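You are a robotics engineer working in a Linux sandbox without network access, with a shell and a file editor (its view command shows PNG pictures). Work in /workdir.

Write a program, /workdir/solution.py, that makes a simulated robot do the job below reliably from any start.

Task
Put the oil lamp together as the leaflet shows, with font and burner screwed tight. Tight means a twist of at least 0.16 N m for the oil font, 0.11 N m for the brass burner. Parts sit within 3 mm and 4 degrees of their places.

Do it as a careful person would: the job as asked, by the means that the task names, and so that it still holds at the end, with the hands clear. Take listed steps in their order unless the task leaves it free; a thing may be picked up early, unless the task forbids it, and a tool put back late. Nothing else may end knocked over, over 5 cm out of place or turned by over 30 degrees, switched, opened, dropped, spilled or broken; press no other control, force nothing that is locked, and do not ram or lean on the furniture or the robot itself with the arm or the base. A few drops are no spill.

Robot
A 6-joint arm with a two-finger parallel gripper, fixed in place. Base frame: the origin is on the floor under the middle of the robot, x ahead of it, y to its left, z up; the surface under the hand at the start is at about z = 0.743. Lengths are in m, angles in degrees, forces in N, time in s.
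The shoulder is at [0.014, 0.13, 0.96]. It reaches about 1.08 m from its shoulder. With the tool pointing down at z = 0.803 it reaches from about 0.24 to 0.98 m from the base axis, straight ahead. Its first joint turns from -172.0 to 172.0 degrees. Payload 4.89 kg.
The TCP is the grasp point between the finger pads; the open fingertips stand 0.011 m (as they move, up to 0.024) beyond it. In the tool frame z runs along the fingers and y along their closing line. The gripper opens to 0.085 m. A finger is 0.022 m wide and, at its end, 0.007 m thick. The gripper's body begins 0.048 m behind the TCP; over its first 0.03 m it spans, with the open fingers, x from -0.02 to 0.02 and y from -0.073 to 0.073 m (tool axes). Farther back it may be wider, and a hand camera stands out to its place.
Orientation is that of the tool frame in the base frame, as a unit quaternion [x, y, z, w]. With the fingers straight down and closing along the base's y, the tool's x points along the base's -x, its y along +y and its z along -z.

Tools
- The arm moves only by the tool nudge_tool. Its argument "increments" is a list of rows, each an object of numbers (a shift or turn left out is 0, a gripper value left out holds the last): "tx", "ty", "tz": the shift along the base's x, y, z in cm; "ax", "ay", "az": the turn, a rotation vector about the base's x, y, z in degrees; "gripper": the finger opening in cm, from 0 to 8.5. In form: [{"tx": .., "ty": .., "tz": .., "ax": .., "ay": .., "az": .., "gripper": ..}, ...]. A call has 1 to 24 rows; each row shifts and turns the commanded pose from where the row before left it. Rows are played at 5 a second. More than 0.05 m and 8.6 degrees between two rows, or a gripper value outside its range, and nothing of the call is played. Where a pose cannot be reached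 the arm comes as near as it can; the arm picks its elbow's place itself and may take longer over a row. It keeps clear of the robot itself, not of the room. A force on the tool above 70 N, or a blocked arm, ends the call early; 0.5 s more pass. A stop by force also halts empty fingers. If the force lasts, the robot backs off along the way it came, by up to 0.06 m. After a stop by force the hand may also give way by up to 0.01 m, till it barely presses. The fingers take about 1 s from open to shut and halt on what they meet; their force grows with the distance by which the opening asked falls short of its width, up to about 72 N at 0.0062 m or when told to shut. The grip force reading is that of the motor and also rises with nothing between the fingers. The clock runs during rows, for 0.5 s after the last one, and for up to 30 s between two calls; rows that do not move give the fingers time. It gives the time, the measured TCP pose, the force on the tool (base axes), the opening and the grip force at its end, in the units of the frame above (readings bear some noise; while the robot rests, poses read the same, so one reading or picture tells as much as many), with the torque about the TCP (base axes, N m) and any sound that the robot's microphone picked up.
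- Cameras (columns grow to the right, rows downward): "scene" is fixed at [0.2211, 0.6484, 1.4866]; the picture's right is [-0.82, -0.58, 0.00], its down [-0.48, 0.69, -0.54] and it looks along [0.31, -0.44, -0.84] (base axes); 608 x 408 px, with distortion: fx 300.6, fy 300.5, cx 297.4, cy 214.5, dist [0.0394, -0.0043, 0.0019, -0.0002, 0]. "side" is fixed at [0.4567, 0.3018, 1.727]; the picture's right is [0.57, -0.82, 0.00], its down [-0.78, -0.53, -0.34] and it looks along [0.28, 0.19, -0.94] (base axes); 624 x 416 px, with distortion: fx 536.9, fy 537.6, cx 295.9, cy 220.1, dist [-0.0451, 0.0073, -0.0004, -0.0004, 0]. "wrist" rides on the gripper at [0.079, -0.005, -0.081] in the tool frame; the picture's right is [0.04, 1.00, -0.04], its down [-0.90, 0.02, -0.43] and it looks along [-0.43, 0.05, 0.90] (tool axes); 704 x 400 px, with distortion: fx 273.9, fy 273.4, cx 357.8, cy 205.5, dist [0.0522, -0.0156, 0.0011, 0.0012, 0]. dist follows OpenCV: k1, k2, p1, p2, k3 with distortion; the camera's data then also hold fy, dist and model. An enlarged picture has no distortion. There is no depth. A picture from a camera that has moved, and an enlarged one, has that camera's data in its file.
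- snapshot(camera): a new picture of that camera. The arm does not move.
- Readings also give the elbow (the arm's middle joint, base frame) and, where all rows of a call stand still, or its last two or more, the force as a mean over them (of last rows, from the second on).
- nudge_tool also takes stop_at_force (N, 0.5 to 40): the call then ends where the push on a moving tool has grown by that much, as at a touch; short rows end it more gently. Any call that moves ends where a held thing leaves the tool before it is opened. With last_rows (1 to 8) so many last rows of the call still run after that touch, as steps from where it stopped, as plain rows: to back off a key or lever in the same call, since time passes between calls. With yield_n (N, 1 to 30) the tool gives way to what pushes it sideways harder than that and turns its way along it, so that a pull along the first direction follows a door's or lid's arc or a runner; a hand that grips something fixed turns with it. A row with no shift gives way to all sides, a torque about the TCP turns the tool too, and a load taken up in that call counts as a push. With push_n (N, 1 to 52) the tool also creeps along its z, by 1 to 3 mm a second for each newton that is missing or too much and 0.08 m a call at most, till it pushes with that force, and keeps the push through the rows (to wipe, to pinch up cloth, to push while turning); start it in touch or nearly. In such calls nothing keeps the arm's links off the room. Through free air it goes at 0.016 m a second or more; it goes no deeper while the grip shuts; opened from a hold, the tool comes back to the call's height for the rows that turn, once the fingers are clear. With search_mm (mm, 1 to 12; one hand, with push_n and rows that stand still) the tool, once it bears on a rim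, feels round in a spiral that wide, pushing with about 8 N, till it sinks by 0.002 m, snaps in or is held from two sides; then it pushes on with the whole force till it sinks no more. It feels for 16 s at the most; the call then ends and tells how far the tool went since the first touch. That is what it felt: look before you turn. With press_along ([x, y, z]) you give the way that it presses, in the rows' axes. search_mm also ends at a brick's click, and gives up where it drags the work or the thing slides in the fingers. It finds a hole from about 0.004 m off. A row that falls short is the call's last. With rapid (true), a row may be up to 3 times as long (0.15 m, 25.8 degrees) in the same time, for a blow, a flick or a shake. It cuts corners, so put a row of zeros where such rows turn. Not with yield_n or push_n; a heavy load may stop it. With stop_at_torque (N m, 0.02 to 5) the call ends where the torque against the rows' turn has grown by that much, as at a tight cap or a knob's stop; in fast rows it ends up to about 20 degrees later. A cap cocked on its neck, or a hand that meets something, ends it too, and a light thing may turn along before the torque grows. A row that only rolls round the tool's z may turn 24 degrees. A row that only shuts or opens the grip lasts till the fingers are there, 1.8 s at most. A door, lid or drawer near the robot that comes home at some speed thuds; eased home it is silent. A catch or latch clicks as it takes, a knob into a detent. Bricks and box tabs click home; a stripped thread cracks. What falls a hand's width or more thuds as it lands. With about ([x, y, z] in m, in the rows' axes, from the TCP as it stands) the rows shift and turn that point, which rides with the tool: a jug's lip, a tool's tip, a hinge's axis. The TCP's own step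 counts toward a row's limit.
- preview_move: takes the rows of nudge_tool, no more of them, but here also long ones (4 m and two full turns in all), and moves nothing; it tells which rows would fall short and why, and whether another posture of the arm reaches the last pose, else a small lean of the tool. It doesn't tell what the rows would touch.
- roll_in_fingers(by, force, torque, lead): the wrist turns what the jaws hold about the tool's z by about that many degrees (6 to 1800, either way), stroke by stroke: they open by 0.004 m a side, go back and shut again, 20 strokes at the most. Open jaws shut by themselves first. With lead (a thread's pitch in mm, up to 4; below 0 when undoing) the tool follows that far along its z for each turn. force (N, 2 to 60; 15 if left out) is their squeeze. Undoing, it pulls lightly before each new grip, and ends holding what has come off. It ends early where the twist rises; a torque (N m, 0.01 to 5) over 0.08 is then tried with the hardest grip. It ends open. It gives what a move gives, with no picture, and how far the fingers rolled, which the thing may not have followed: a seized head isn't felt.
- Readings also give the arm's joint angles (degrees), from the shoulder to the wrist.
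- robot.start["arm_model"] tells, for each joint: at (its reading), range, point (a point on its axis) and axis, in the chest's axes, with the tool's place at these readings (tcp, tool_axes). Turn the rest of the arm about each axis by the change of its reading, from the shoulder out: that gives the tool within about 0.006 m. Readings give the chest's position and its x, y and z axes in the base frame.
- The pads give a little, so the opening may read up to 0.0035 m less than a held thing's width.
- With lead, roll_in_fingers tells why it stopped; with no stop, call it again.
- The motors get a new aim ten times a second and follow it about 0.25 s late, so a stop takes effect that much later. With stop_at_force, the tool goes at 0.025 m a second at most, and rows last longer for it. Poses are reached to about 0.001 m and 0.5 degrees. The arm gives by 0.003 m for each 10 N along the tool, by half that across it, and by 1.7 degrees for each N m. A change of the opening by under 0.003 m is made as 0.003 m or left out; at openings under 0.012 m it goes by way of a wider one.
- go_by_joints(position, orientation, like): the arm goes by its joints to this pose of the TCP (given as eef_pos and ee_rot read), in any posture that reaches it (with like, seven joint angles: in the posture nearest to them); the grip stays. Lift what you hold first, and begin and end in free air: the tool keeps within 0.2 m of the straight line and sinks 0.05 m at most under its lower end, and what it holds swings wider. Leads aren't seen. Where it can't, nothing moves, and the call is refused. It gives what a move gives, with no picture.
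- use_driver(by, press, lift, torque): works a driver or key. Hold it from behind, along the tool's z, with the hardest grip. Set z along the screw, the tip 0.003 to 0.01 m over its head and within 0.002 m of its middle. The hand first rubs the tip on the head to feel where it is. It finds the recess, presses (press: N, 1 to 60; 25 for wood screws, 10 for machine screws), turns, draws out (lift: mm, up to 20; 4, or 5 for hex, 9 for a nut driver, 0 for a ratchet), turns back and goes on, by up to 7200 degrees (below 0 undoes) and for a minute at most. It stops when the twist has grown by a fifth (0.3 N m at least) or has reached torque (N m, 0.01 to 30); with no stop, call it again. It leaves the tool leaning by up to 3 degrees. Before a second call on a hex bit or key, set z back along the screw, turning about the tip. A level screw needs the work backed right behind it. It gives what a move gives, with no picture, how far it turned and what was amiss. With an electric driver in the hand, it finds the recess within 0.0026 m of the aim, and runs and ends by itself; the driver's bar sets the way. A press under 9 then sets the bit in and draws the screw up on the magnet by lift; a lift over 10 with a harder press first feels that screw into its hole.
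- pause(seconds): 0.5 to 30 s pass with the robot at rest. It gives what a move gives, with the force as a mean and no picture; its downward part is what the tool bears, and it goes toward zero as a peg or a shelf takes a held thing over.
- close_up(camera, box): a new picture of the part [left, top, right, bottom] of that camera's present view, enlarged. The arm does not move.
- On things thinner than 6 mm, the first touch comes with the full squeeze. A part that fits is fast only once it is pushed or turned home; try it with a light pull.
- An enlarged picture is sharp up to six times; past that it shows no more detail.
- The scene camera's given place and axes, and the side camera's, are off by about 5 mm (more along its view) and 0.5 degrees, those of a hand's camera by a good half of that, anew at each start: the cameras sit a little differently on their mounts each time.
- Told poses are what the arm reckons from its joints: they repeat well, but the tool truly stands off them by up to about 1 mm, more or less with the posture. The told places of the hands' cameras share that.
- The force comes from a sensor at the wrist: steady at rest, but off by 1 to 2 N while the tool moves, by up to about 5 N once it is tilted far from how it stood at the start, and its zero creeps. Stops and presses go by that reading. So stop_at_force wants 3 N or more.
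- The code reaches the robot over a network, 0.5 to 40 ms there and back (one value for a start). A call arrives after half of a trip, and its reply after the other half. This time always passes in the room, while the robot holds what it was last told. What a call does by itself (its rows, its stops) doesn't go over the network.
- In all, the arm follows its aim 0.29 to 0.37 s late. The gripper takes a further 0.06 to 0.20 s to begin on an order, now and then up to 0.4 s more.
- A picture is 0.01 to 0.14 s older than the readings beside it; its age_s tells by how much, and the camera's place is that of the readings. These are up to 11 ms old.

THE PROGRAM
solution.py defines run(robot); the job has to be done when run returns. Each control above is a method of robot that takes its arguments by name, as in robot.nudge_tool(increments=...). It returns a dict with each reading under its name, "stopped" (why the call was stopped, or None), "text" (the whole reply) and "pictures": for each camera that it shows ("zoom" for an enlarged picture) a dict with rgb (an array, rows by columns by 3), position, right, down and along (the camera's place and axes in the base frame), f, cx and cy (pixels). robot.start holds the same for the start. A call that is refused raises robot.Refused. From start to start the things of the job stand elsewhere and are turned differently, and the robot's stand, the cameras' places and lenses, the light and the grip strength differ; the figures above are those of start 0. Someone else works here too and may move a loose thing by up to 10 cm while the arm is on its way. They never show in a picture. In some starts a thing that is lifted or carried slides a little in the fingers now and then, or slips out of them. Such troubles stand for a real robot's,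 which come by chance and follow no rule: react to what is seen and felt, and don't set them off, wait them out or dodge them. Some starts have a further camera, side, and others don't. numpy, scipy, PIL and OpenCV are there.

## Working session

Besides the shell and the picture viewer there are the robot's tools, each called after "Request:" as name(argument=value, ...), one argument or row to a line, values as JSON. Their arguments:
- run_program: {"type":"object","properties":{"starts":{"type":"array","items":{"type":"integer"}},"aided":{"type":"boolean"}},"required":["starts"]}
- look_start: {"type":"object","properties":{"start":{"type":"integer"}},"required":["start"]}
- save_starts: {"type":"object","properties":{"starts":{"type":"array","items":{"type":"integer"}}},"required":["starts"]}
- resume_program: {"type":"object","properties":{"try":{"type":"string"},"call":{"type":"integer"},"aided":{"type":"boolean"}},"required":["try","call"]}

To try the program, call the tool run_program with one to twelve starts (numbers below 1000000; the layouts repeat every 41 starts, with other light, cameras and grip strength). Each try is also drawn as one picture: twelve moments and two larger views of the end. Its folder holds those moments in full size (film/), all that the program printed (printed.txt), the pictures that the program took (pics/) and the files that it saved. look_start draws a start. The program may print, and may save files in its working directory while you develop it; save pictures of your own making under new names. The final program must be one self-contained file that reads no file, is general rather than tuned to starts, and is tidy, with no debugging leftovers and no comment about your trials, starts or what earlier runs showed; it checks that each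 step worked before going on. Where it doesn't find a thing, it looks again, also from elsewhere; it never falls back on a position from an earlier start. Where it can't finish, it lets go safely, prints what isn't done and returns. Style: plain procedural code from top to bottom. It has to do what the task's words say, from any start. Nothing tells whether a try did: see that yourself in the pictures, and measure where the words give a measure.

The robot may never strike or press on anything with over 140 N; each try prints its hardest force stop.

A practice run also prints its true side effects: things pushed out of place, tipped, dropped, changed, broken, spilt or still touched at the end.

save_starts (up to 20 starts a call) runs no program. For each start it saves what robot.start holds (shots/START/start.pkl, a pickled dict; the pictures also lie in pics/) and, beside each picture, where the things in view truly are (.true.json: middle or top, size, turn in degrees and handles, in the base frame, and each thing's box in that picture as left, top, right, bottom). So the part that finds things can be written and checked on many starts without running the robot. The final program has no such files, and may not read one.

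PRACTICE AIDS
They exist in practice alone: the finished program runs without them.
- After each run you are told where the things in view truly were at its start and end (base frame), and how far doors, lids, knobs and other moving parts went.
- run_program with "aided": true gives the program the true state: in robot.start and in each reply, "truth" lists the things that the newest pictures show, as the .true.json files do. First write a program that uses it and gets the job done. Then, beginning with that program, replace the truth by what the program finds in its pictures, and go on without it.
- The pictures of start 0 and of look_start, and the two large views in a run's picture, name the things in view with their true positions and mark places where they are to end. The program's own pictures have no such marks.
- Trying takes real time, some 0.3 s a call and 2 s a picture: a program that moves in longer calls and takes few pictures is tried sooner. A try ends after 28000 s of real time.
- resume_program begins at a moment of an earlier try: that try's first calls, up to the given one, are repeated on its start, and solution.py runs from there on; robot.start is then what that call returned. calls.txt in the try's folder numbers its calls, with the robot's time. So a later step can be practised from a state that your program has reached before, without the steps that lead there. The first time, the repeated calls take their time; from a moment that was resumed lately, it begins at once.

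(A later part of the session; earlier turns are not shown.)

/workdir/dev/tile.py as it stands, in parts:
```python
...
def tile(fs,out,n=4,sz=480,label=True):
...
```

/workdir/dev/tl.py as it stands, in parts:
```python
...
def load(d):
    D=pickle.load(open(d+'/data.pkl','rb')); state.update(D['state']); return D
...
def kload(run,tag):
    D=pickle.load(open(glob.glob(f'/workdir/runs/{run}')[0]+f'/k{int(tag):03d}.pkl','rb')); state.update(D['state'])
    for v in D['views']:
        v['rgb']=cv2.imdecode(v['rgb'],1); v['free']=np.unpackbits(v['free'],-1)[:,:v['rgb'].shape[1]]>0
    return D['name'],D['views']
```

```bash
cd /workdir && cat src/f_find.py src/g_move.py
```

```text
# ---------------------------------------------------------------- finding things

def plane_grid(origin, forward, sideways, step):
    """Points of a level plane, in rows along the x axis of origin and columns along its y axis."""
    x, y = np.meshgrid(np.arange(*forward, step), np.arange(*sideways, step), indexing="ij")
    return apply(origin, np.stack([x, y, 0 * x], -1))


def plane_colours(views, grid):
    """Log colours of the grid's points in each view, masked where the view does not show them."""
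    layers = []
    for view in views:
        pixels = project(view, grid)
        layers.append(np.ma.array(np.log(sample(view["rgb"], pixels) + 10.0),
                                  mask=np.repeat(~in_sight(view, pixels)[..., None], 3, -1)))
    return np.ma.stack(layers)


def felt_patch(view):
    """The green patch most like the board: how far its size is off, and its frame with x away from the robot."""
    grid = plane_grid(motion(UP * (TOLD_TABLE_HEIGHT + BOARD_THICKNESS)), (-0.6, 1.3), (-1.3, 1.3), 0.005)
    red, green, blue = plane_colours([view], grid)[0].filled(0).transpose(2, 0, 1)
    felt = ((green > red + 0.05) & (green > blue - 0.08) & (2 * green > red + blue + 0.1)).astype(np.uint8)
    felt = cv2.morphologyEx(cv2.medianBlur(felt, 3), cv2.MORPH_OPEN, np.ones((3, 3)))
    count, labels, stats, _ = cv2.connectedComponentsWithStats(cv2.morphologyEx(felt, cv2.MORPH_CLOSE, np.ones((5, 5))))
    best = np.inf, None
    for label in range(1, count):
        if stats[label, 4] > 200:
            centre, size, turn = cv2.minAreaRect(grid[labels == label][:, :2].astype(np.float32))
            misfit = abs(np.sort(size)[::-1] / FELT_SIZE - 0.97).max()
            forward = heading(turn + 90 * (size[0] > size[1]))
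            if misfit < best[0] and np.hypot(*centre) < 1.15:
                best = misfit, frame([*centre, grid[0, 0, 2]], UP, forward * np.sign(forward[:2] @ centre))
    return best


def measure_board(views, scales):
    """The board's height, at which the views agree best, then its frame and scale from the rim of its felt."""
    def agreement(rise):
        grid = plane_grid(shifted(state["board"], UP * rise), (-0.15, 0.15), (-0.27, 0.27), 0.002)
        red = plane_colours(views, grid)[..., 0]
        detail = np.array([layer - cv2.GaussianBlur(layer, (0, 0), 3) for layer in red.data]).clip(0, 0.3) * ~red.mask
        return np.sum(detail.sum(0) ** 2 - (detail ** 2).sum(0))

    board = shifted(state["board"], UP * max(np.arange(-0.03, 0.03, 0.001), key=agreement))
    fits = []
    for turn in np.arange(-8, 8.1, 0.5):
        turned = board @ motion(turn=(0, 0, turn))
        colours = np.ma.median(plane_colours(views, plane_grid(turned, (-0.2, 0.2), (-0.32, 0.32), 0.002)), 0).filled(0)
        wood = cv2.GaussianBlur(1.3 * colours[..., 0] - colours[..., 1], (0, 0), 1)
        across = np.gradient(wood, axis=0)[:, 50:270].clip(-0.08, 0.08).mean(1)
        along = np.gradient(wood, axis=1)[45:155].clip(-0.08, 0.08).mean(0)
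        for scale in scales:
            length, depth = np.rint(FELT_SIZE * scale / 0.002).astype(int)
            rows, columns = across[depth:] - across[:-depth], along[length:] - along[:-length]
            centre = (rows.argmax() + depth / 2) * 0.002 - 0.2, (columns.argmax() + length / 2) * 0.002 - 0.32, 0
            fits.append((rows.max() + columns.max(), turned @ motion(centre), scale))
    _, state["board"], state["scale"] = max(fits, key=lambda entry: entry[0])


def part_mask(view, name, pose):
    hull = cv2.convexHull(project(view, part_points(name, pose)).astype(np.int32))
    return cv2.fillConvexPoly(np.zeros(view["free"].shape, np.uint8), hull, 1) > 0


def blue_mask(view):
    """Where the picture shows something blue, which no part of the lamp is."""
    red, green, blue = np.log(cv2.blur(view["rgb"], (5, 5)) + 10.0).transpose(2, 0, 1)
    mask = cv2.erode(((blue > red + 0.35) & (blue > green)).astype(np.uint8), np.ones((5, 5)))
    return cv2.dilate(mask, np.ones((21, 21))) > 0


def find_leaflet(views):
    """Front edge and the two ends of the leaflet behind the board, in the board's frame."""
    grid = plane_grid(shifted(state["board"], -UP * BOARD_THICKNESS), (-0.3, 0.36), (-0.6, 0.6), 0.004)
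    colours = np.ma.median(plane_colours(views, grid), 0)
    warmth = colours[..., 0] - colours[..., 2]
    local = apply(inverse(state["board"]), grid)
    paper = ((warmth < np.ma.median(warmth[:35, 100:200]) * 0.55) & (warmth > -0.25)).filled(False) & (local[..., 0] > 0.135)
    paper = cv2.morphologyEx(cv2.medianBlur(paper.astype(np.uint8), 3), cv2.MORPH_CLOSE, np.ones((1, 5)))
    paper = cv2.morphologyEx(paper, cv2.MORPH_OPEN, np.ones((1, 41))) > 0
    if not paper.any():
        return 0.17, -0.6, 0.6
    front = local[paper][:, 0].min()
    low = local[paper & (local[..., 0] < front + 0.05)]
    return front, low[:, 1].min(), low[:, 1].max()


def on_leaflet(points, margin):
    forward, sideways, _ = apply(inverse(state["board"]), points).T
    front, right, left = state["leaflet"]
    return (forward > front - margin) & (sideways > right - margin) & (sideways < left + margin)


def edge_maps(view):
    """How plainly an edge of each of eight directions lies near each pixel."""
    if "edges" not in view:
        image = cv2.GaussianBlur(tones(view), (0, 0), 0.8)
        down, right = np.gradient(image, axis=(0, 1))
        slopes = np.array([np.linalg.norm(right * np.cos(a) + down * np.sin(a), axis=-1)
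                           for a in np.arange(8) * np.pi / 8], np.float32)
        strength = np.maximum(slopes - 1.7 * np.roll(slopes, 4, 0), 0)
        maps = np.array([cv2.GaussianBlur(cv2.dilate(layer / (layer + 0.03), np.ones((2, 2))), (0, 0), 0.8) for layer in strength])
        view["edges"] = maps - maps.mean(0)
    return view["edges"]


def resting_pose(name, place, lean, azimuth):
    """The part leaning by so many degrees, with its middle over the place and its lowest point level with it."""
    radius, height = np.array(SECTIONS[name]).T
    sine, cosine = np.sin(np.radians(lean)), np.cos(np.radians(lean))
    axis = heading(azimuth) * sine + UP * cosine
    rise = -np.min((height - extent(name)[0]) * cosine - radius * sine)
    return frame(place + (UP * rise - axis * extent(name)[0]) * MM * state["scale"], axis)


def resting_turns(name):
    step = 10 if name == "chimney" else 20
    return [(lean, azimuth) for lean in RESTING_TILTS[name] for azimuth in range(0, 360, step if lean % 180 else 360)]


def match(name, pose, shifts, views, maps):
    """How well the part's outline meets edges in the views, for each shift of the pose."""
    total, count = np.zeros(len(shifts)), np.zeros(len(shifts))
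    centre = middle(name, pose)
    for view, (edges, free) in zip(views, maps):
        moves = project(view, centre + shifts)
        if in_sight(view, moves).any():
            _, pixels, normals = seen_outline(name, pose, dict(view, free=np.full((1, 1), True)), 5.0)
            direction = np.rint(np.arctan2(normals[:, 1], normals[:, 0]) / np.pi * 8).astype(int) % 8
            at = np.rint(pixels + (moves - project(view, centre))[:, None]).astype(int)
            index = at[..., 1].clip(0, free.shape[0] - 1) * free.shape[1] + at[..., 0].clip(0, free.shape[1] - 1)
            total += edges.take(index + direction * free.size).mean(1)
            count += free.take(index).mean(1)
    return total / (count + 0.7)


def other_things(name):
    return [(other, pose) for other, pose in state["things"].items() if other != name]


def rests(name, pose, slack):
    """Whether the part's lowest point is at the height of the table or of the board."""
    return -BOARD_THICKNESS - slack < part_points(name, pose)[:, 2].min() - state["board"][2, 3] < slack


def search(name, views):
    """Yields likely poses of a loose part anywhere round the board, trying the likeliest places first."""
    others = other_things(name)
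    maps = []
    for view in views:
        taken = [~view["free"]] + [part_mask(view, *thing) for thing in others if thing[0] != "chimney"]
        free = cv2.dilate(np.any(taken, 0).astype(np.uint8), np.ones((3, 3))) == 0
        maps.append((edge_maps(view) * (free & ~blue_mask(view)), free))
    shifts = plane_grid(frame((0, 0, 0), UP, state["board"][:3, 0]), (-0.03, 0.031), (-0.03, 0.031), 0.003).reshape(-1, 3)
    tiles = plane_grid(shifted(state["board"], -UP * 0.002), (-0.42, 0.31), (-0.42, 0.43), 0.06).reshape(-1, 3)
    tiles = tiles[~on_leaflet(tiles, -0.02)]
    tiles[off_board(tiles) > 0.02, 2] -= 0.006

    def best_in(tile, turn):
        pose = resting_pose(name, tile, *turn)
        scores = match(name, pose, shifts, views, maps) * ~on_leaflet(tile + shifts, 0.005)
        return scores.max(), shifted(pose, shifts[scores.argmax()])

    def variety(tile):
        levels = []
        for view, (edges, free) in zip(views, maps):
            column, line = project(view, tile + UP * 0.02 + shifts * 1.6).astype(int).clip(0, np.array(free.shape)[::-1] - 1).T
            if free[line, column].mean() > 0.3:
                levels.append(np.sort(np.maximum(edges[:, line, column] - 0.15, 0).mean(1))[2])
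        return np.median(levels) if levels else 0

    promise = np.array([(best_in(tile, (0, 0))[0], variety(tile)) for tile in tiles])
    tiles = tiles[list(dict.fromkeys(np.argsort(-promise, axis=0).ravel()))]
    found = []
    for batch, least in (tiles[:6], 0.27), (tiles[6:30], 0.23), (tiles[30:], 0.12):
        kept = []
        for _, pose in sorted((best_in(tile, turn) for tile in batch for turn in resting_turns(name)), key=lambda hit: -hit[0]):
            if len(kept) < 8 and sum(apart(name, pose, other) < 0.03 for other in kept) < 4:
                kept.append(pose)
        fitted = [fit(name, pose, views, (6, 5, 4, 3, 2, 2), others, stiffness=0.05)[0] for pose in kept]
        found += [(match(name, pose, np.zeros((1, 3)), views, maps)[0], pose) for pose in fitted if rests(name, pose, 0.006)]
        found.sort(key=lambda hit: -hit[0])
        while found and found[0][0] > least * (0.55 if name == "chimney" else 1):
            log("  candidate", name, round(found[0][0], 2), middle(name, found[0][1]), round(tilt(found[0][1])), least)
            yield found[0][1]
            found = [hit for hit in found if moved(name, hit[1], found[0][1]) > 0.008]


def find_pin(views):
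    """The small wooden pin on the board: the palest spot on the felt that no other thing explains."""
    grid = plane_grid(shifted(state["board"], UP * 0.006), (-0.1, 0.1), (-0.21, 0.21), 0.002)
    red = np.ma.median(plane_colours(views, grid)[..., 0], 0).filled(0)
    points = grid.reshape(-1, 3)
    alone = np.all([part_distance(*thing, points) > 0.012 for thing in other_things("pin")], 0)
    spots = (cv2.GaussianBlur(red, (0, 0), 1) - cv2.GaussianBlur(red, (0, 0), 3)).ravel() * alone
    return frame(points[spots.argmax()] - UP * 0.006)


# ---------------------------------------------------------------- moving

def off_board(points):
    local = abs(apply(inverse(state["board"]), points)[..., 1::-1])
    return np.max(local - (FELT_SIZE / 2 + BOARD_RIM) * state["scale"], -1)


def part_distance(name, pose, points):
    local = to_part(pose, points)
    return np.min([section_distance(shape, local) for shape in [name] + ["knob"] * (name == "burner")], 0) * MM * state["scale"]


def free_space(points, skip=None):
    """How far each point is from the table, the board, the leaflet and all things but the one to skip."""
    forward, sideways, height = apply(inverse(state["board"]), points).T
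    front, right, left = state["leaflet"]
    leaflet = np.max([(front - forward) * 0.87 + height * 0.5, right - sideways, sideways - left, height - LEAFLET_HEIGHT], 0)
    return np.min([height + BOARD_THICKNESS, np.maximum(height, off_board(points)), leaflet - 0.01]
                  + [part_distance(*thing, points) for thing in other_things(skip)], 0)


def clearance(tool, width, skip=None, spare=0.008):
    """How far hand and arm stay from everything at this pose; below zero also where it is out of reach."""
    arm = arm_points(tool, spare)
    if arm is None or abs(roll_of(tool)) > ROLL_LIMIT:
        return -1.0
    room = free_space(np.vstack([arm, apply(tool, hand_points(round(width / MM)))]), skip)
    return min(room[:len(arm)].min() - ARM_RADIUS, room[len(arm):].min())


def within_reach(tool):
    """The nearest pose, toward the robot or away from it, that the arm reaches with ease."""
    out = heading(bearing(tool[:3, 3] - state["shoulder"]))
    nearby = (shifted(tool, out * step) for step in sorted(np.arange(-40, 40) * 0.01, key=abs))
    return next((pose for pose in nearby if arm_points(pose, 0.012) is not None), tool)


def nudge(rows, **options):
    """Play rows. Any stop but a touch that was being felt for is a mishap."""
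    reply = note(state["robot"].nudge_tool(increments=rows, **options))
    log("   ", len(rows), options, brief(reply))
    if reply["stopped"] and "asked" not in reply["stopped"] and "search_mm" not in options:
        raise Mishap(f"the move was {reply['stopped'].split(';')[0]}")
    return reply


def play(poses, rest=0, **options):
    """Go through the tool poses, then stand still for so many rows. Tells whether a touch stopped it."""
    chain = [state["tool"], *poses] + poses[-1:] * rest
    rows = [row(a, b) for a, b in zip(chain, chain[1:])]
    return any(nudge(rows[first:first + 24], **options)["stopped"] for first in range(0, len(rows), 24))


def slide(target, step=0.015, rest=2, **options):
    return play(between(state["tool"], target, step, 5.0), rest, **options)


def settle(target):
    """Go to a near pose as exactly as the arm can."""
    for _ in range(3):
        if np.linalg.norm(state["tool"][:3, 3] - target[:3, 3]) > 0.0004 or angle(state["tool"][:3, 2], target[:3, 2]) > 0.3:
            slide(target)


def grip(width):
    return nudge([{"gripper": float(np.clip(width * 100, 0, 8.5))}, {}])


def route(target):
    """Tool poses to the target, over the lowest arch that is clear."""
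    def room(tool):
        held = [free_space(part_points(name, tool @ pose)).min() for name, pose in state["held"].items()]
        return min([clearance(tool, state["width"], spare=0), *held])

    start, routes = state["tool"], []
    wanted = max(0.002, min(0.03, 0.8 * room(start), 0.8 * room(target)))
    for height in max(start[2, 3], target[2, 3]) + np.arange(0, 0.3, 0.03):
        corners = [start, *[within_reach(shifted(end, UP * (height - end[2, 3]))) for end in (start, target)
                            if end[2, 3] < height], target]
        legs = list(zip(corners, corners[1:]))
        routes.append((min(room(tool) for leg in legs for tool in between(*leg, 0.02, 10.0)), legs))
        if routes[-1][0] >= wanted:
            break
    least, legs = max(routes, key=lambda entry: entry[0])
    if least < wanted:
        log("  TIGHT ROUTE", least, wanted)
    if least < min(0, room(start)) - 0.002:
        raise Mishap("there is no clear way for the arm")
    return [tool for leg in legs for tool in between(*leg, 0.025 if state["held"] else 0.04)]


def travel(target):
    play(route(target), 2)
```

```bash
cd /workdir && cat src/h_look.py src/i_plan.py
```

```text
# ---------------------------------------------------------------- looking

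def find_board(pictures):
    """Look from high up toward where the start pictures show green felt, then all round, till the whole board shows."""
    hints = sorted((felt_patch(make_view(picture, camera == "wrist")) for camera, picture in pictures.items()),
                   key=lambda patch: patch[0])
    places = [board[:3, 3] for misfit, board in hints if misfit < 0.5]
    ahead = bearing(state["tool"][:3, 3])
    places += [heading(ahead + turn) * 0.8 + UP * TOLD_TABLE_HEIGHT for turn in (0, 45, -45, -90, 90)]
    slide(within_reach(shifted(state["tool"], UP * (TOLD_TABLE_HEIGHT + 0.34 - state["tool"][2, 3]))), 0.04)
    for place in places:
        for _ in range(3):
            play(between(state["tool"], within_reach(viewpoint(place, 0.56, bearing(place), 62))), 2)
            misfit, board = felt_patch(snapshot())
            log("board", misfit, place, None if board is None else board[:3, 3])
            if misfit > 0.7:
                break
            if misfit < 0.2 and np.linalg.norm(board[:3, 3] - place) < 0.08:
                return board
            place = board[:3, 3]
    raise Mishap("the parts board is nowhere to be seen")


def survey():
    """Pictures of the board and the table round it, from six places."""
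    views = []
    for *place, azimuth, elevation in [(-0.36, 0.05, 0.5, 0, 65), (-0.17, 0.2, 0.4, -20, 64), (-0.04, 0.1, 0.38, 0, 61),
                                       (-0.04, -0.12, 0.38, 0, 61), (-0.17, -0.22, 0.4, 20, 64), (-0.3, -0.12, 0.44, 0, 69)]:
        centre = state["board"][:3, 3]
        travel(within_reach(viewpoint(apply(frame(centre, UP, centre), place), 0, bearing(centre) + azimuth, elevation)))
        if state["width"] < 0.08:
            grip(0.085)
        views.append(snapshot())
    return views


def close_ups(name, directions, nearest=0.21):
    """Close-ups of a thing from about these azimuths and elevations, with the hand over all loose parts."""
    point, views = middle(name, state["things"][name]), []
    options = sorted(itertools.product(np.arange(nearest, 0.52, 0.03), (0, -8, 8, -16, -24), (0, -70, 70, -140, 140)),
                     key=lambda option: option[0] / 0.05 + abs(option[1]) / 8 + abs(option[2]) / 50)
    for azimuth, elevation in directions:
        for distance, steeper, spin in options:
            tool = viewpoint(point, distance, bearing(point - state["shoulder"]) + azimuth, elevation + steeper, spin)
            lowest = apply(tool, hand_points(round(state["width"] / MM)))[:, 2].min()
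            if lowest > state["board"][2, 3] + OVER_LOOSE_PARTS and clearance(tool, state["width"]) > 0.04:
                travel(tool)
                views.append(close_up(point[None], extent(name)[1] * MM + 0.01))
                break
    return views


def calibrate():
    """Find the parts' size and the error of the wrist camera's mount from near and far close-ups all round the foot."""
    views = close_ups("foot", [(-100, 64), (0, 64), (100, 64)]) + close_ups("foot", [(70, 65), (0, 45), (-50, 60)], 0.42)
    before = state["scale"], state["mount_error"]
    foot, share = fit("foot", state["things"]["foot"], views, (8, 6, *FINE_REACHES), calibrate=True)
    log("calibrate", round(share, 2), state["scale"], state["mount_error"], foot[:3, 3], len(views))
    if share < LEAST_SHARE["foot"]:
        state["scale"], state["mount_error"] = before
        return False
    state["calibrated"] = True
    grip(0.05)
    for roll in 120, 0, -120:
        tool = tool_pose(on_axis(foot, 115), -UP, roll)
        if clearance(tool, state["width"]) > 0.02:
            travel(tool)
            views.append(close_up(part_points("foot", foot), 0.008))
    state["things"]["foot"] = fit("foot", foot, views, FINE_REACHES[2:], calibrate=True)[0]
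    log("calibrate", state["scale"], state["mount_error"], state["things"]["foot"][:3, 3], len(views), keep("foot", views))
    return True


def locate(name):
    """Measure a part's pose from three close-ups. Tells whether it is about where it was thought to be."""
    views = close_ups(name, [(-45, 60), (0, 78), (45, 48)])
    pose, share = best_fit(name, state["things"][name], views)
    log("locate", name, round(share, 2), middle(name, pose), "tilt %.1f" % tilt(pose), "moved %.4f" % moved(name, pose, state["things"][name]), len(views), keep(name, views))
    if share > LEAST_SHARE[name]:
        state["things"][name] = pose
    return share > LEAST_SHARE[name]


def find(name, views):
    """Search the pictures for a thing, and check the likely places from close by."""
    for pose in itertools.islice(search(name, views), 5):
        state["things"][name] = pose
        if name not in ORDER or (locate(name) if state["calibrated"] else calibrate()):
            return
        del state["things"][name]


def measure_room(views):
    """Find the board's exact place, the leaflet and the foot."""
    measure_board(views, np.arange(0.88, 1.08, 0.004))
    state["leaflet"] = find_leaflet(views)
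    find("foot", views)
    if "foot" not in state["things"]:
        raise Mishap("the foot is nowhere to be seen")
    measure_board(views, [state["scale"]])
    state["leaflet"] = find_leaflet(views)
    log("room", state["board"][:3, 3], state["leaflet"])


def find_missing():
    views = survey()
    log("survey", keep("survey", views))
    if not state["calibrated"]:
        measure_room(views)
    for name in RESTING_TILTS:
        if name not in state["things"]:
            find(name, views)
    state["things"]["pin"] = find_pin(views)
    log("fixtures", *[to_part(state["board"], state["things"][n][:3, 3]).round() for n in ("cup", "post", "pin") if n in state["things"]])


def glance(name, guess):
    """A part's pose from one close-up where the hand is, or None if it is not near the guess."""
    view = close_up(part_points(name, guess), 0.01)
    pose, share = best_fit(name, guess, [view], 0.3)
    log("glance", name, round(share, 2), "moved %.4f" % moved(name, pose, guess), (inverse(state["tool"]) @ pose)[:3, 2:].T.ravel(), keep(name, [view]))
    return pose if share > 0.75 * LEAST_SHARE[name] else None


# ---------------------------------------------------------------- choosing grasps

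def holds(name):
    """Ways to hold a part, as (cost, the part's pose in the tool frame, width, opening on the way there)."""
    grasps = []
    if name == "shade":
        for flip, pitch in itertools.product((90, -90), (0, -20, 20, -40, 40)):
            pad = motion(np.array([45.9, 0, 70.5]) * MM * state["scale"], (0, 206, 0))
            grasps.append((abs(pitch) / 20 - 3, pad @ motion(turn=(0, 0, flip)) @ motion(turn=(0, pitch, 0)), 0.004))
    for (rank, (radius, edge, side)), pitch in itertools.product(enumerate(BANDS[name]), range(-180, 180, 10)):
        slant = abs(np.sin(np.radians(pitch))) + abs(np.cos(np.radians(pitch)))
        pad = motion(UP * (edge * MM * state["scale"] + side * HALF_PAD * slant), (0, 180 + pitch, 0))
        if name != "dome" or rank > 0 or abs(pitch) <= 10:
            grasps.append((rank + abs(pitch) / 50, pad, 2 * radius * MM * state["scale"]))
    found = []
    for cost, pad, width in grasps:
        in_hand = motion((0, 0, fingertip(width) - HALF_PAD)) @ inverse(pad)
        if min(part_distance(name, in_hand, hand_points(round(width / MM) + gap)).min() for gap in (5, 16)) > 0.0003:
            found += [(cost, in_hand, width, width + 0.016), (cost + 0.5, in_hand, width, width + 0.008)]
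    return found


def best_tool(name, pose, in_hand, width, opening, rise):
    """The best tool pose, with its cost, to take or leave a part at this pose and to raise it from there."""
    best = np.inf, None
    for turn in range(0, 360, 10):
        tool = pose @ motion(turn=(0, 0, turn)) @ inverse(in_hand)
        lean = angle(tool[:3, 2], -UP)
        cost = (lean / 70) ** 2 + abs(roll_of(tool)) / 400 - 0.3 * tool[:2, 2] @ unit(tool[:2, 3])
        if lean < 105 and cost < best[0] and clearance(tool, width, name) > 0.0015:
            way = [tool @ motion((0, 0, -back)) for back in np.linspace(0, STAND_OFF, 5)]
            way += [shifted(tool, UP * rise * share) for share in (0.3, 0.6, 1)]
            room = min(clearance(step, opening, name) for step in way)
            cost += max(0, 0.008 - room) / 0.008
            if room > 0.0015 and cost < best[0]:
                best = cost, tool
    return best


def picks(name):
    """All ways to take a part where it lies, as (cost, tool pose, hold), best first."""
    found = []
    for cost, *hold in holds(name):
        more, tool = best_tool(name, state["things"][name], *hold, LIFT)
        if tool is not None:
            found.append((cost + more, tool, hold))
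    return sorted(found, key=lambda pick: pick[0])


def best_pick(name, choices, target, rise):
    """Of these ways to take a part, the best with which it can also be set down at the target, or None."""
    best = np.inf, None
    for cost, tool, (in_hand, width, opening) in choices:
        if cost - 0.3 < best[0]:
            cost += best_tool(name, target, in_hand, width, width + RELEASE, rise)[0]
            if cost < best[0]:
                best = cost, (tool, width, opening)
    return best[1]


def board_spots(name):
    """Free places on the board for a part, the roomiest and handiest first."""
    spots = plane_grid(state["board"], (-0.12, 0.12), (-0.24, 0.24), 0.01).reshape(-1, 3)
    radius = extent(name)[1] * MM * state["scale"]
    column = spots + UP * np.arange(0.005, 0.12, 0.01)[:, None, None]
    room = np.min([part_distance(*thing, column).min(0) for thing in other_things(name)], 0) - radius
    merit = np.minimum(room, 0.04) - 0.2 * abs(np.linalg.norm((spots - state["shoulder"])[:, :2], axis=1) - 0.62)
    return [spots[i] for i in np.argsort(-merit) if room[i] > 0.002 and off_board(spots[i]) < -0.9 * radius]


def good_lamp_site(foot):
    """Whether the foot stands level where the hand can turn freely over it, with room for the font."""
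    tools = [tool_pose(on_axis(foot, height), -UP, roll) for height in (118, 150, 215) for roll in range(-160, 161, 80)]
    return (tilt(foot) < 1.5 and all(clearance(tool, 0.055, "foot", 0.02) > 0.005 for tool in tools)
            and free_space(part_points("font", frame(on_axis(foot, SEATS["font"][1]))), "foot").min() > 0.005)
```

```bash
cd /workdir && cat src/j_work.py dev/common.py dev/tl.py dev/ed.py dev/mk.sh dev/sum.py
```

```text
# ---------------------------------------------------------------- handling parts

def take(name, tool, width, opening):
    """Pick a part up with the tool at this pose, if a last look shows that it has stayed where it was."""
    grip(opening)
    travel(tool @ motion((0, 0, -STAND_OFF)))
    pose = glance(name, state["things"][name])
    if pose is None or apart(name, pose, state["things"][name]) > 0.003:
        raise Mishap(f"the {name} is not where it was")
    if slide(tool, 0.005, stop_at_force=8):
        raise Mishap(f"the hand touched something on its way to the {name}")
    settle(tool)
    grip(0)
    if not max(width - 0.006, 0.0015) < state["width"] < width + 0.004:
        raise Mishap(f"the fingers did not close on the {name} as planned")
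    state["held"] = {name: inverse(state["tool"]) @ state["things"].pop(name)}
    slide(shifted(state["tool"], UP * LIFT), 0.008)


def check_hold(name):
    """Measure how the part lies in the fingers now."""
    pose = glance(name, state["tool"] @ state["held"][name])
    if pose is None:
        raise Mishap(f"the {name} has shifted in the fingers")
    state["held"][name] = inverse(state["tool"]) @ pose


def holding_at(name, target):
    """The tool pose, nearest to the present one, at which the held part is at the target."""
    now = state["tool"] @ state["held"][name]
    return frame(target[:3, 3], target[:3, 2], now[:3, 0]) @ inverse(state["held"][name])


def let_go(name):
    """Open the fingers a little and draw them back."""
    state["things"][name] = state["tool"] @ state["held"].pop(name)
    grip(state["width"] + RELEASE)
    slide(state["tool"] @ motion((0, 0, -STAND_OFF)), 0.008)


def set_down(name, target, rise):
    """Bring the held part over the target by rise, lower it till it touches down there, and let go."""
    def height():
        return (state["tool"] @ state["held"][name])[2, 3] - target[2, 3]

    check_hold(name)
    tool = best_tool(name, target, state["held"][name], state["width"], state["width"] + RELEASE, rise)[1]
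    if tool is None:
        raise Mishap(f"the {name} cannot be set down as it is held")
    travel(shifted(tool, UP * rise))
    for attempt in range(3):
        check_hold(name)
        settle(holding_at(name, shifted(target, UP * height())))
        near = holding_at(name, shifted(target, UP * min(height(), 0.012)))
        if not slide(near, 0.005, 0, stop_at_force=5):
            slide(holding_at(name, shifted(target, -UP * 0.01)), 0.001, 0, stop_at_force=5)
        if height() > SHORTFALL:
            check_hold(name)
        log("down", name, attempt, "%.4f" % height(), (state["tool"] @ state["held"][name])[:2, 3] - target[:2, 3])
        if height() > SHORTFALL and attempt > 0:
            nudge([{}] * 5, push_n=6, search_mm=3, press_along=[0, 0, -1])
        if height() <= SHORTFALL:
            if name == "dome":
                slide(shifted(state["tool"], UP * 0.001))
            return let_go(name)
        slide(shifted(state["tool"], UP * 0.005))
    raise Mishap(f"the {name} does not go down to its place")


def move_part(name, target, rise):
    """Take a part to the target. Where no one grasp does that, set it down handier first and take it anew."""
    for _ in range(4):
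        choices = picks(name)
        pick = best_pick(name, choices, target, rise)
        log("plan", name, len(choices), pick and ("pitch %.0f lean %.0f roll %.0f" % (angle(pick[0][:3, 2], -state["things"][name][:3, 2]), angle(pick[0][:3, 2], -UP), roll_of(pick[0])), pick[1:]), keep("plan", []))
        if pick:
            take(name, *pick)
            return set_down(name, target, rise)
        for lean, spot, azimuth in itertools.product(RESTING_TILTS[name], board_spots(name)[:40:8], (180, 120, 240)):
            stage = resting_pose(name, spot, lean, bearing(spot) + azimuth)
            pick = best_pick(name, choices, stage, LIFT)
            if pick:
                break
        else:
            break
        log("stage", name, lean, spot, azimuth)
        take(name, *pick)
        set_down(name, stage, LIFT)
        if not locate(name):
            raise Mishap(f"the {name} did not stay where it was set down")
    raise Mishap(f"the hand cannot get at the {name}")


def screw_tight(name):
    """Turn a part that sits on its thread, stroke by stroke, till the wrist feels the twist that makes it tight."""
    radius, edge, _ = BANDS[name][0]
    width = 2 * radius * MM * state["scale"]
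    start = tool_pose(on_axis(state["things"][name], edge + 0.5) + UP * fingertip(width), -UP, -160)
    grip(width + 0.014)
    travel(shifted(start, UP * STAND_OFF))
    if slide(start, 0.005, stop_at_force=8):
        raise Mishap(f"the hand touched something on its way to the {name}")
    snug = tight = False
    for _ in range(8):
        grip(0)
        if snug:
            tight = any(nudge([{"az": -1.5}] * 3 + [{}] * 2, push_n=push)["wrist_torque"][2] > TIGHT_TWIST for push in range(6, 22))
        snug = not tight and nudge([{"az": -12.5}] * 24, push_n=4, stop_at_torque=0.1)["stopped"]
        grip(width + 0.014)
        if tight:
            return slide(shifted(state["tool"], UP * STAND_OFF))
        nudge([{"tz": 0.3}] + [{"az": (roll_of(state["tool"]) + 160) / 16}] * 16 + [{}])
        settle(start)
    raise Mishap(f"the {name} does not come tight")


# ---------------------------------------------------------------- the job

def over_seat(name):
    """How far a part is over its seat, in mm; infinite if it is aside of it or crooked."""
    base, seat = SEATS[name][:2]
    pose, under = state["things"][name], state["things"][base]
    *aside, height = to_part(frame(under[:3, 3]), middle(name, pose)) - UP * extent(name)[0]
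    log("over seat", name, np.round(aside, 1), "%.1f %.1f" % (height - seat, tilt(pose)))
    return abs(height - seat) if np.hypot(*aside) < 2.8 and tilt(pose) < 3.5 else np.inf


def site_foot():
    """Leave the foot where it is if the lamp can be built there, else set it at the nearest place where it can."""
    foot = state["things"]["foot"]
    if not good_lamp_site(foot):
        spots = sorted(board_spots("foot"), key=lambda spot: np.linalg.norm(spot - foot[:3, 3]))
        site = next((frame(spot) for spot in spots if good_lamp_site(frame(spot + heading(bearing(spot)) * 0.005))), None)
        if site is None:
            raise Mishap("there is no free place to build the lamp")
        move_part("foot", site, LIFT)
        if not (locate("foot") and good_lamp_site(state["things"]["foot"])):
            raise Mishap("the foot does not stand well")


def add_part(name):
    """Put a part on the lamp, screw it tight if it has a thread, and check that it sits right."""
    base, seat, release, entry = SEATS[name]
    things, size = state["things"], MM * state["scale"]
    if over_seat(name) > (6 if name in SCREWED else 1.8):
        move_part(name, frame(things[base][:3, 3] + UP * release * size), (entry - release) * size + 0.014)
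        if name == "dome":
            things[name] = frame(things[base][:3, 3] + UP * seat * size)
        if not locate(name) or over_seat(name) > 6:
            raise Mishap(f"the {name} did not stay on the {base}")
    if name in SCREWED:
        screw_tight(name)
        before = things[name]
        if not locate(name):
            raise Mishap(f"the {name} is not to be seen on the {base}")
        for lower in state["done"]:
            things[lower] = shifted(things[lower], (things[name] - before)[:3, 3] * [1, 1, 0])
    if over_seat(name) > 1.8:
        raise Mishap(f"the {name} does not sit right on the {base}")


def free_hand():
    """Set down on the board whatever is still held, open the fingers and draw the hand back."""
    nudge([{}] * 5)
    for name in list(state["held"]):
        if state["width"] > 0.0015:
            set_aside(name)
        else:
            del state["held"][name]
    grip(state["width"] + RELEASE)
    if clearance(state["tool"], state["width"], spare=0) < 0.015:
        slide(within_reach(state["tool"] @ motion((0, 0, -STAND_OFF))), 0.008)


def set_aside(name):
    for lean, spot in itertools.product(RESTING_TILTS[name], board_spots(name)[:40:8]):
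        place = resting_pose(name, spot + UP * 0.005, lean, bearing(spot) + 180)
        tool = best_tool(name, place, state["held"][name], state["width"], state["width"] + RELEASE, LIFT)[1]
        if tool is not None:
            travel(shifted(tool, UP * LIFT))
            break
    slide(shifted(state["tool"], UP * (state["board"][2, 3] - state["tool"][2, 3])), 0.003, 0, stop_at_force=5)
    let_go(name)


def take_stock():
    """After a mishap, look again at the top of the lamp and at every loose part, and forget what is gone."""
    things, done = state["things"], state["done"]
    while done and not (locate(done[-1]) and (done[-1] not in SEATS or over_seat(done[-1]) < 1.8)):
        done.pop()
    for name in ORDER[len(done):]:
        if name in things and not locate(name):
            del things[name]


def build_lamp(pictures):
    if "board" not in state:
        state["board"] = find_board(pictures)
    else:
        free_hand()
        take_stock()
    if any(name not in state["things"] for name in ORDER):
        find_missing()
    for name in ORDER[len(state["done"]):]:
        if name not in state["things"]:
            raise Mishap(f"the {name} is nowhere to be seen")
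        if name == "foot":
            site_foot()
        else:
            add_part(name)
        state["done"].append(name)


def run(robot):
    state.clear()
    state.update(robot=robot, scale=1.0, mount_error=np.zeros(6), calibrated=False, leaflet=(0.17, -0.6, 0.6),
                 things={}, held={}, done=[])
    read_arm(robot.start)
    for _ in range(7):
        try:
            build_lamp(robot.start["pictures"])
            print("The lamp is put together.")
            return
        except (Mishap, robot.Refused) as mishap:
            print(f"Looking again, since {mishap}")
            log("MISHAP", mishap, keep("mishap", []))
    print("Not done:", ", ".join(ORDER[len(state["done"]):]))


import pickle,os,time
np.set_printoptions(precision=4,suppress=True,linewidth=200)
_n=[0]
def log(*a):
    with open('log.txt','a') as f: print(*a,file=f)
def brief(r):
    extra=[l for l in r['text'].split('\n') if l.split(':')[0] not in ('time_s','eef_pos','ee_rot','ft_force','wrist_torque','width','finger_force','joint angles','elbow','chest position','chest axes','mean force',"joints allow a turn about the tool's z of")]
    return f"t{r['time_s']:.0f} c{time.process_time():.0f} p{np.array(r['eef_pos'])} F{np.round(r['ft_force'],1)} T{np.round(r['wrist_torque'],3)} w{r['width']:.4f} g{r['finger_force']} j6 {r['joint angles'][-1]} {' '.join(extra)[:150]}"
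def slim(v): return {k:v[k] for k in ('lens','told','on_hand','tool')}|{'rgb':cv2.imencode('.png',v['rgb'])[1],'free':np.packbits(v['free'],-1)}
def keep(name,views):
    _n[0]+=1; tag=f'k{_n[0]:03d}'
    pickle.dump(dict(state={k:v for k,v in state.items() if k not in('robot','lens')},name=name,views=[slim(v) for v in views]),open(tag+'.pkl','wb')); return tag
import glob,pickle,sys,time,os
sys.path.insert(0,'/workdir/dev')
exec(''.join(open(f).read() for f in sorted(glob.glob('/workdir/src/[a-z]_*.py'))))
from tile import tile
np.set_printoptions(precision=4,suppress=True,linewidth=200)
def draw(view,items,spacing=1.5):
    im=view['rgb'][:,:,::-1].copy(); im[~view['free']]=im[~view['free']]//2+np.array([60,0,0],'u1')
    for n,p in items:
        for u in seen_outline(n,p,view,spacing,[o for o in items if o[0]!=n])[1]: cv2.circle(im,(int(u[0]*16),int(u[1]*16)),14,(255,0,255),-1,cv2.LINE_AA,4)
    return im
def load(d):
    D=pickle.load(open(d+'/data.pkl','rb')); state.update(D['state']); return D
def log(*a): print(*a)
def keep(*a): return ''
def kload(run,tag):
    D=pickle.load(open(glob.glob(f'/workdir/runs/{run}')[0]+f'/k{int(tag):03d}.pkl','rb')); state.update(D['state'])
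    for v in D['views']:
        v['rgb']=cv2.imdecode(v['rgb'],1); v['free']=np.unpackbits(v['free'],-1)[:,:v['rgb'].shape[1]]>0
    return D['name'],D['views']
import re,glob
def setf(name,new):
    for f in sorted(glob.glob('/workdir/src/*.py')):
        s=open(f).read(); m=re.search(r'^def '+name+r'\(.*?(?=^\n\n(?:def |@|# --)|\Z)',s,re.S|re.M)
        if m:
            if new.strip(): s=s[:m.start()]+new.strip('\n')+'\n'+s[m.end():]
            else: s=s[:m.start()].rstrip('\n')+'\n'+s[m.end():]
            open(f,'w').write(s); return
    raise SystemExit('no def '+name)
def rep(a,b):
    hits=[f for f in sorted(glob.glob('/workdir/src/*.py')) if a in open(f).read()]
    if len(hits)!=1 or open(hits[0]).read().count(a)!=1: raise SystemExit(f'{len(hits)} files/multiple for: '+a[:70])
    s=open(hits[0]).read(); open(hits[0],'w').write(s.replace(a,b))
cd /workdir && cat src/[a-z]_*.py dev/common.py > solution.py && python3 -c "import solution"
import sys,glob,re
for d in sorted(glob.glob(f'/workdir/runs/{sys.argv[1]}_start*'),key=lambda d:int(d.split('start')[1])):
    L=open(d+'/log.txt').read().split('\n'); sh={}; gl={}; o=[]
    for l in L:
        w=l.split()
        if l.startswith('locate'): sh.setdefault(w[1],[]).append(float(w[2]))
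        if l.startswith('glance'): gl.setdefault(w[1],[]).append((float(w[2]),float(w[4])))
        if l.startswith('down'): o.append(f"{w[1][:2]}{float(w[3])*1e3:.1f}")
        if l.startswith('stage'): o.append('STAGE')
        if l.startswith('MISHAP'): o.append('M!')
        if 'TIGHT' in l: o.append('TR%.0f/%.0f'%(float(w[2])*1e3,float(w[3])*1e3))
        if 'reach' in l: o.append('REACH')
        if re.search('thud|crack|click|sound|heard',l): o.append('SOUND')
    print(d.split('start')[1],' '.join(o),'| loc',*[f"{min(v)*100:.0f}" for n,v in sh.items()],'| gl',*[f"{min(a for a,b in v)*100:.0f}/{max(b for a,b in v)*1e3:.1f}" for n,v in gl.items()])
```

```bash
cd /workdir && python3 dev/sum.py 016; grep -v '^    ' runs/016_start28/log.txt | cut -c1-200 | head -70
```

```text
3 fo-0.1 bu0.9 do-6.5 ch-0.0 M! sh-0.1 | loc 2 67 59 31 42 | gl 73/0.3 64/3.2 92/1.1 56/0.6 11/13.3
4 fo-0.4 bu0.5 do-6.1 ch3.5 ch3.4 sh-0.8 | loc 64 70 65 78 42 | gl 71/0.4 62/1.8 91/0.7 50/0.7 71/6.6
5 fo0.2 bu1.0 do-5.3 ch3.4 ch3.3 sh-0.4 | loc 64 72 61 80 52 | gl 71/1.2 61/1.1 92/0.7 63/0.6 77/1.4
6 fo0.7 bu0.9 do-5.8 ch-0.4 sh-0.1 | loc 57 64 57 34 42 | gl 69/0.6 57/0.8 89/1.2 53/0.7 66/2.1
7 fo0.3 fo-0.4 M! M! bu4.5 bu3.5 do-6.7 ch-0.6 sh-0.9 | loc 57 63 13 68 46 54 | gl 59/0.6 70/0.6 57/6.2 90/0.9 58/0.8 71/2.4
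8 fo0.3 bu0.0 do-5.6 ch-0.7 sh-0.7 | loc 62 62 58 80 47 | gl 72/1.0 59/1.1 90/1.6 54/1.1 71/1.8
11 fo0.7 fo1.1 M! STAGE bu2.4 bu2.7 TR-1000/13 M! TR-1000/29 M! TR-1000/29 M! TR-1000/29 M! TR-1000/29 M! TR-1000/29 M! | loc 71 68 7 36 42 57 | gl 63/1.3 71/0.7 8/1.2
13 fo0.4 bu0.4 do-5.2 ch-0.6 sh-0.8 | loc 57 68 58 80 51 | gl 74/1.0 62/1.3 94/0.7 63/0.9 67/3.4
20 fo-0.2 bu0.2 do-6.1 STAGE ch8.0 ch7.5 ch7.5 M! SOUND ch3.9 ch-0.4 sh-0.1 | loc 66 67 58 83 4 | gl 71/0.6 59/0.9 91/0.5 40/0.5 70/1.8
26 fo0.6 bu1.5 do-5.7 STAGE ch-0.3 ch-1.4 sh-0.7 | loc 58 64 58 68 30 | gl 70/0.4 61/0.7 92/1.2 36/3.2 66/0.9
28 fo0.7 M! M! M! M! M! M! M! | loc 54 62 15 71 39 | gl 75/0.7
37 fo0.2 M! STAGE bu1.6 M! M! M! M! M! M! | loc 59 65 9 76 10 | gl 73/1.3 17/18.8
board 0.028863448519860557 [0.7194 0.4559 0.751 ] [0.7226 0.448  0.751 ]
survey k001
  candidate foot 0.36 [0.6625 0.377  0.7671] 0 0.27
calibrate 0.56 0.9674044192204891 [ 0.0003  0.0011 -0.0071 -0.0101 -0.0993 -0.0995] [0.6608 0.3759 0.7491] 6
calibrate 0.9662415695151179 [ 0.0003  0.0006 -0.0064 -0.0241 -0.0861 -0.2379] [0.6609 0.3758 0.7486] 9 k002
room [0.7254 0.4476 0.748 ] (np.float64(0.21600000000000041), np.float64(-0.11999999999999961), np.float64(0.33200000000000085))
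  candidate shade 0.37 [0.7894 0.5332 0.7866] 1 0.27
locate shade 0.54 [0.7898 0.5337 0.7858] tilt 0.2 moved 0.0011 3 k003
  candidate font 0.42 [0.5464 0.546  0.7788] 2 0.27
locate font 0.62 [0.5464 0.5473 0.7806] tilt 0.3 moved 0.0029 3 k004
  candidate cup 0.42 [0.7568 0.3083 0.7646] 1 0.27
  candidate burner 0.19 [0.7776 0.6813 0.756 ] 56 0.12
locate burner 0.23 [0.7895 0.6892 0.7453] tilt 54.5 moved 0.0186 3 k005
  candidate burner 0.19 [0.7322 0.7335 0.7579] 54 0.12
locate burner 0.2 [0.7327 0.735  0.7552] tilt 55.3 moved 0.0039 3 k006
  candidate burner 0.19 [0.8522 0.5824 0.7686] 55 0.12
locate burner 0.2 [0.855  0.5841 0.7538] tilt 57.3 moved 0.0161 3 k007
  candidate burner 0.18 [0.7968 0.6903 0.7833] 123 0.12
locate burner 0.2 [0.7977 0.69   0.7835] tilt 124.0 moved 0.0013 3 k008
  candidate burner 0.18 [0.5418 0.4986 0.7707] 114 0.12
locate burner 0.28 [0.5356 0.5156 0.7608] tilt 112.9 moved 0.0207 3 k009
  candidate dome 0.31 [0.9167 0.4236 0.7553] 28 0.27
locate dome 0.75 [0.9163 0.4238 0.7568] tilt 17.8 moved 0.0031 3 k010
  candidate post 0.3 [0.8555 0.3874 0.7569] 2 0.27
  candidate chimney 0.21 [0.8129 0.2453 0.8096] 1 0.27
locate chimney 0.43 [0.8137 0.2438 0.8097] tilt 0.1 moved 0.0024 3 k011
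fixtures [ -60. -135.    1.] [  71. -131.    1.] [ -10. -130.    0.]
over seat font [ 11.7 213.1] -37.2 0.3
plan font 32 ('pitch 0 lean 0 roll 1', (np.float64(0.036523931327671455), np.float64(0.052523931327671455))) k012
glance font 0.76 moved 0.0004 [-0.0007  0.0058 -1.      0.0009 -0.0011  0.1226] k013
glance font 0.75 moved 0.0005 [ 0.0059  0.0053 -1.     -0.0003 -0.0001  0.0779] k014
glance font 0.76 moved 0.0007 [ 0.0036  0.0095 -0.9999 -0.     -0.0006  0.0774] k015
down font 0 0.0007 [-0.0006 -0.0003]
locate font 0.65 [0.6606 0.3758 0.8206] tilt 0.2 moved 0.0006 3 k016
over seat font [-0.2  0.2] 4.2 0.2
locate font 0.67 [0.6617 0.3758 0.8159] tilt 0.2 moved 0.0048 3 k017
over seat font [-0.2  0.2] -0.6 0.2
MISHAP the burner is nowhere to be seen k018
locate font 0.71 [0.6616 0.3759 0.816 ] tilt 0.2 moved 0.0002 3 k019
over seat font [-0.2  0.4] -0.5 0.2
locate dome 0.77 [0.9163 0.4239 0.7568] tilt 17.8 moved 0.0001 3 k020
locate chimney 0.39 [0.8137 0.2438 0.8094] tilt 0.1 moved 0.0003 3 k021
locate shade 0.6 [0.7898 0.5336 0.7859] tilt 0.2 moved 0.0001 3 k022
survey k023
  candidate burner 0.19 [0.8503 0.5867 0.767 ] 55 0.12
locate burner 0.26 [0.8554 0.5907 0.757 ] tilt 57.8 moved 0.0133 3 k024
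  candidate burner 0.19 [0.7314 0.7365 0.756 ] 54 0.12
locate burner 0.22 [0.7389 0.7482 0.7466] tilt 54.7 moved 0.0171 3 k025
  candidate burner 0.18 [0.7977 0.6912 0.7813] 123 0.12
locate burner 0.21 [0.7981 0.6918 0.7814] tilt 123.4 moved 0.0009 3 k026
  candidate burner 0.18 [0.7799 0.6756 0.759 ] 56 0.12
locate burner 0.23 [0.7845 0.679  0.7578] tilt 55.3 moved 0.0061 3 k027
  candidate burner 0.17 [0.7788 0.7129 0.7815] 125 0.12
locate burner 0.23 [0.7767 0.7177 0.7869] tilt 124.1 moved 0.0095 3 k028
fixtures [ -60. -135.    1.] [  71. -131.    1.] [ -21. -132.    0.]
MISHAP the burner is nowhere to be seen k029
locate font 0.7 [0.6616 0.3759 0.8158] tilt 0.2 moved 0.0002 3 k030
over seat font [-0.2  0.4] -0.7 0.2
locate dome 0.74 [0.9165 0.4238 0.7567] tilt 17.7 moved 0.0002 3 k031
locate chimney 0.4 [0.8136 0.2438 0.8096] tilt 0.1 moved 0.0003 3 k032
locate shade 0.59 [0.7898 0.5338 0.7857] tilt 0.3 moved 0.0003 3 k033
survey k034
  candidate burner 0.19 [0.7326 0.7319 0.7591] 53 0.12
locate burner 0.19 [0.7318 0.7305 0.7494] tilt 53.3 moved 0.0100 3 k035
  candidate burner 0.18 [0.7985 0.6899 0.7816] 123 0.12
locate burner 0.21 [0.7996 0.69   0.7816] tilt 123.5 moved 0.0013 3 k036
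  candidate burner 0.18 [0.8531 0.5818 0.7677] 56 0.12
locate burner 0.28 [0.8506 0.5797 0.7725] tilt 51.9 moved 0.0078 3 k037
  candidate burner 0.17 [0.7816 0.6704 0.7615] 56 0.12
locate burner 0.22 [0.7842 0.6792 0.7576] tilt 55.4 moved 0.0102 3 k038
```

```bash
cd /workdir && ls runs/016_start28 | head -20; ls runs/016_start28/film; cat dev/tile.py; ls shots | head -100 | tr '\n' ' '; nproc
```

```text
calls.txt
film
film.png
k001.pkl
k002.pkl
k003.pkl
k004.pkl
k005.pkl
k006.pkl
k007.pkl
k008.pkl
k009.pkl
k010.pkl
k011.pkl
k012.pkl
k013.pkl
k014.pkl
k015.pkl
k016.pkl
k017.pkl
00_0s.png
01_33s.png
02_92s.png
03_187s.png
04_259s.png
05_330s.png
06_463s.png
07_597s.png
08_760s.png
09_964s.png
10_1330s.png
11_1579s.png
import sys,cv2,numpy as np,os
def tile(fs,out,n=4,sz=480,label=True):
    ims=[]
    for f in fs:
        im=cv2.imread(f) if isinstance(f,str) else f
        k=sz/max(im.shape[:2]); im=cv2.resize(im,None,fx=k,fy=k,interpolation=cv2.INTER_AREA if k<1 else cv2.INTER_CUBIC)
        if label and isinstance(f,str): cv2.putText(im,os.path.basename(f)[:-4],(3,14),0,0.5,(0,255,255),1)
        ims.append(im)
    H=max(i.shape[0] for i in ims);W=max(i.shape[1] for i in ims)
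    ims=[cv2.copyMakeBorder(i,0,H-i.shape[0],0,W-i.shape[1],0) for i in ims]
    while len(ims)%n: ims.append(ims[0]*0)
    cv2.imwrite(out,np.vstack([np.hstack(ims[i:i+n]) for i in range(0,len(ims),n)]))
if __name__=='__main__': tile(sys.argv[4:],sys.argv[1],int(sys.argv[2]),int(sys.argv[3]))
0 1 10 11 12 123 124 13 14 15 16 17 18 19 2 20 21 22 23 24 25 26 27 28 29 3 30 31 32 33 34 35 36 37 38 39 4 40 41 42 43 44 45 46 47 5 6 7 8 82 83 84 85 9 2
```

```bash
cd /workdir && cat > /tmp/a.py <<'E'
exec(open('/workdir/dev/tl.py').read())
n,views=kload('016_start28',23)
tile([v['rgb'][:,:,::-1] for v in views],'/tmp/o.png',2,704)
E
python3 /tmp/a.py; python3 -c "
import json,glob
for f in glob.glob('/workdir/shots/28/pics/*scene.true.json'):
    for t in json.load(open(f)): print(t)
" | cut -c1-260
```

```text
time_s
things
```

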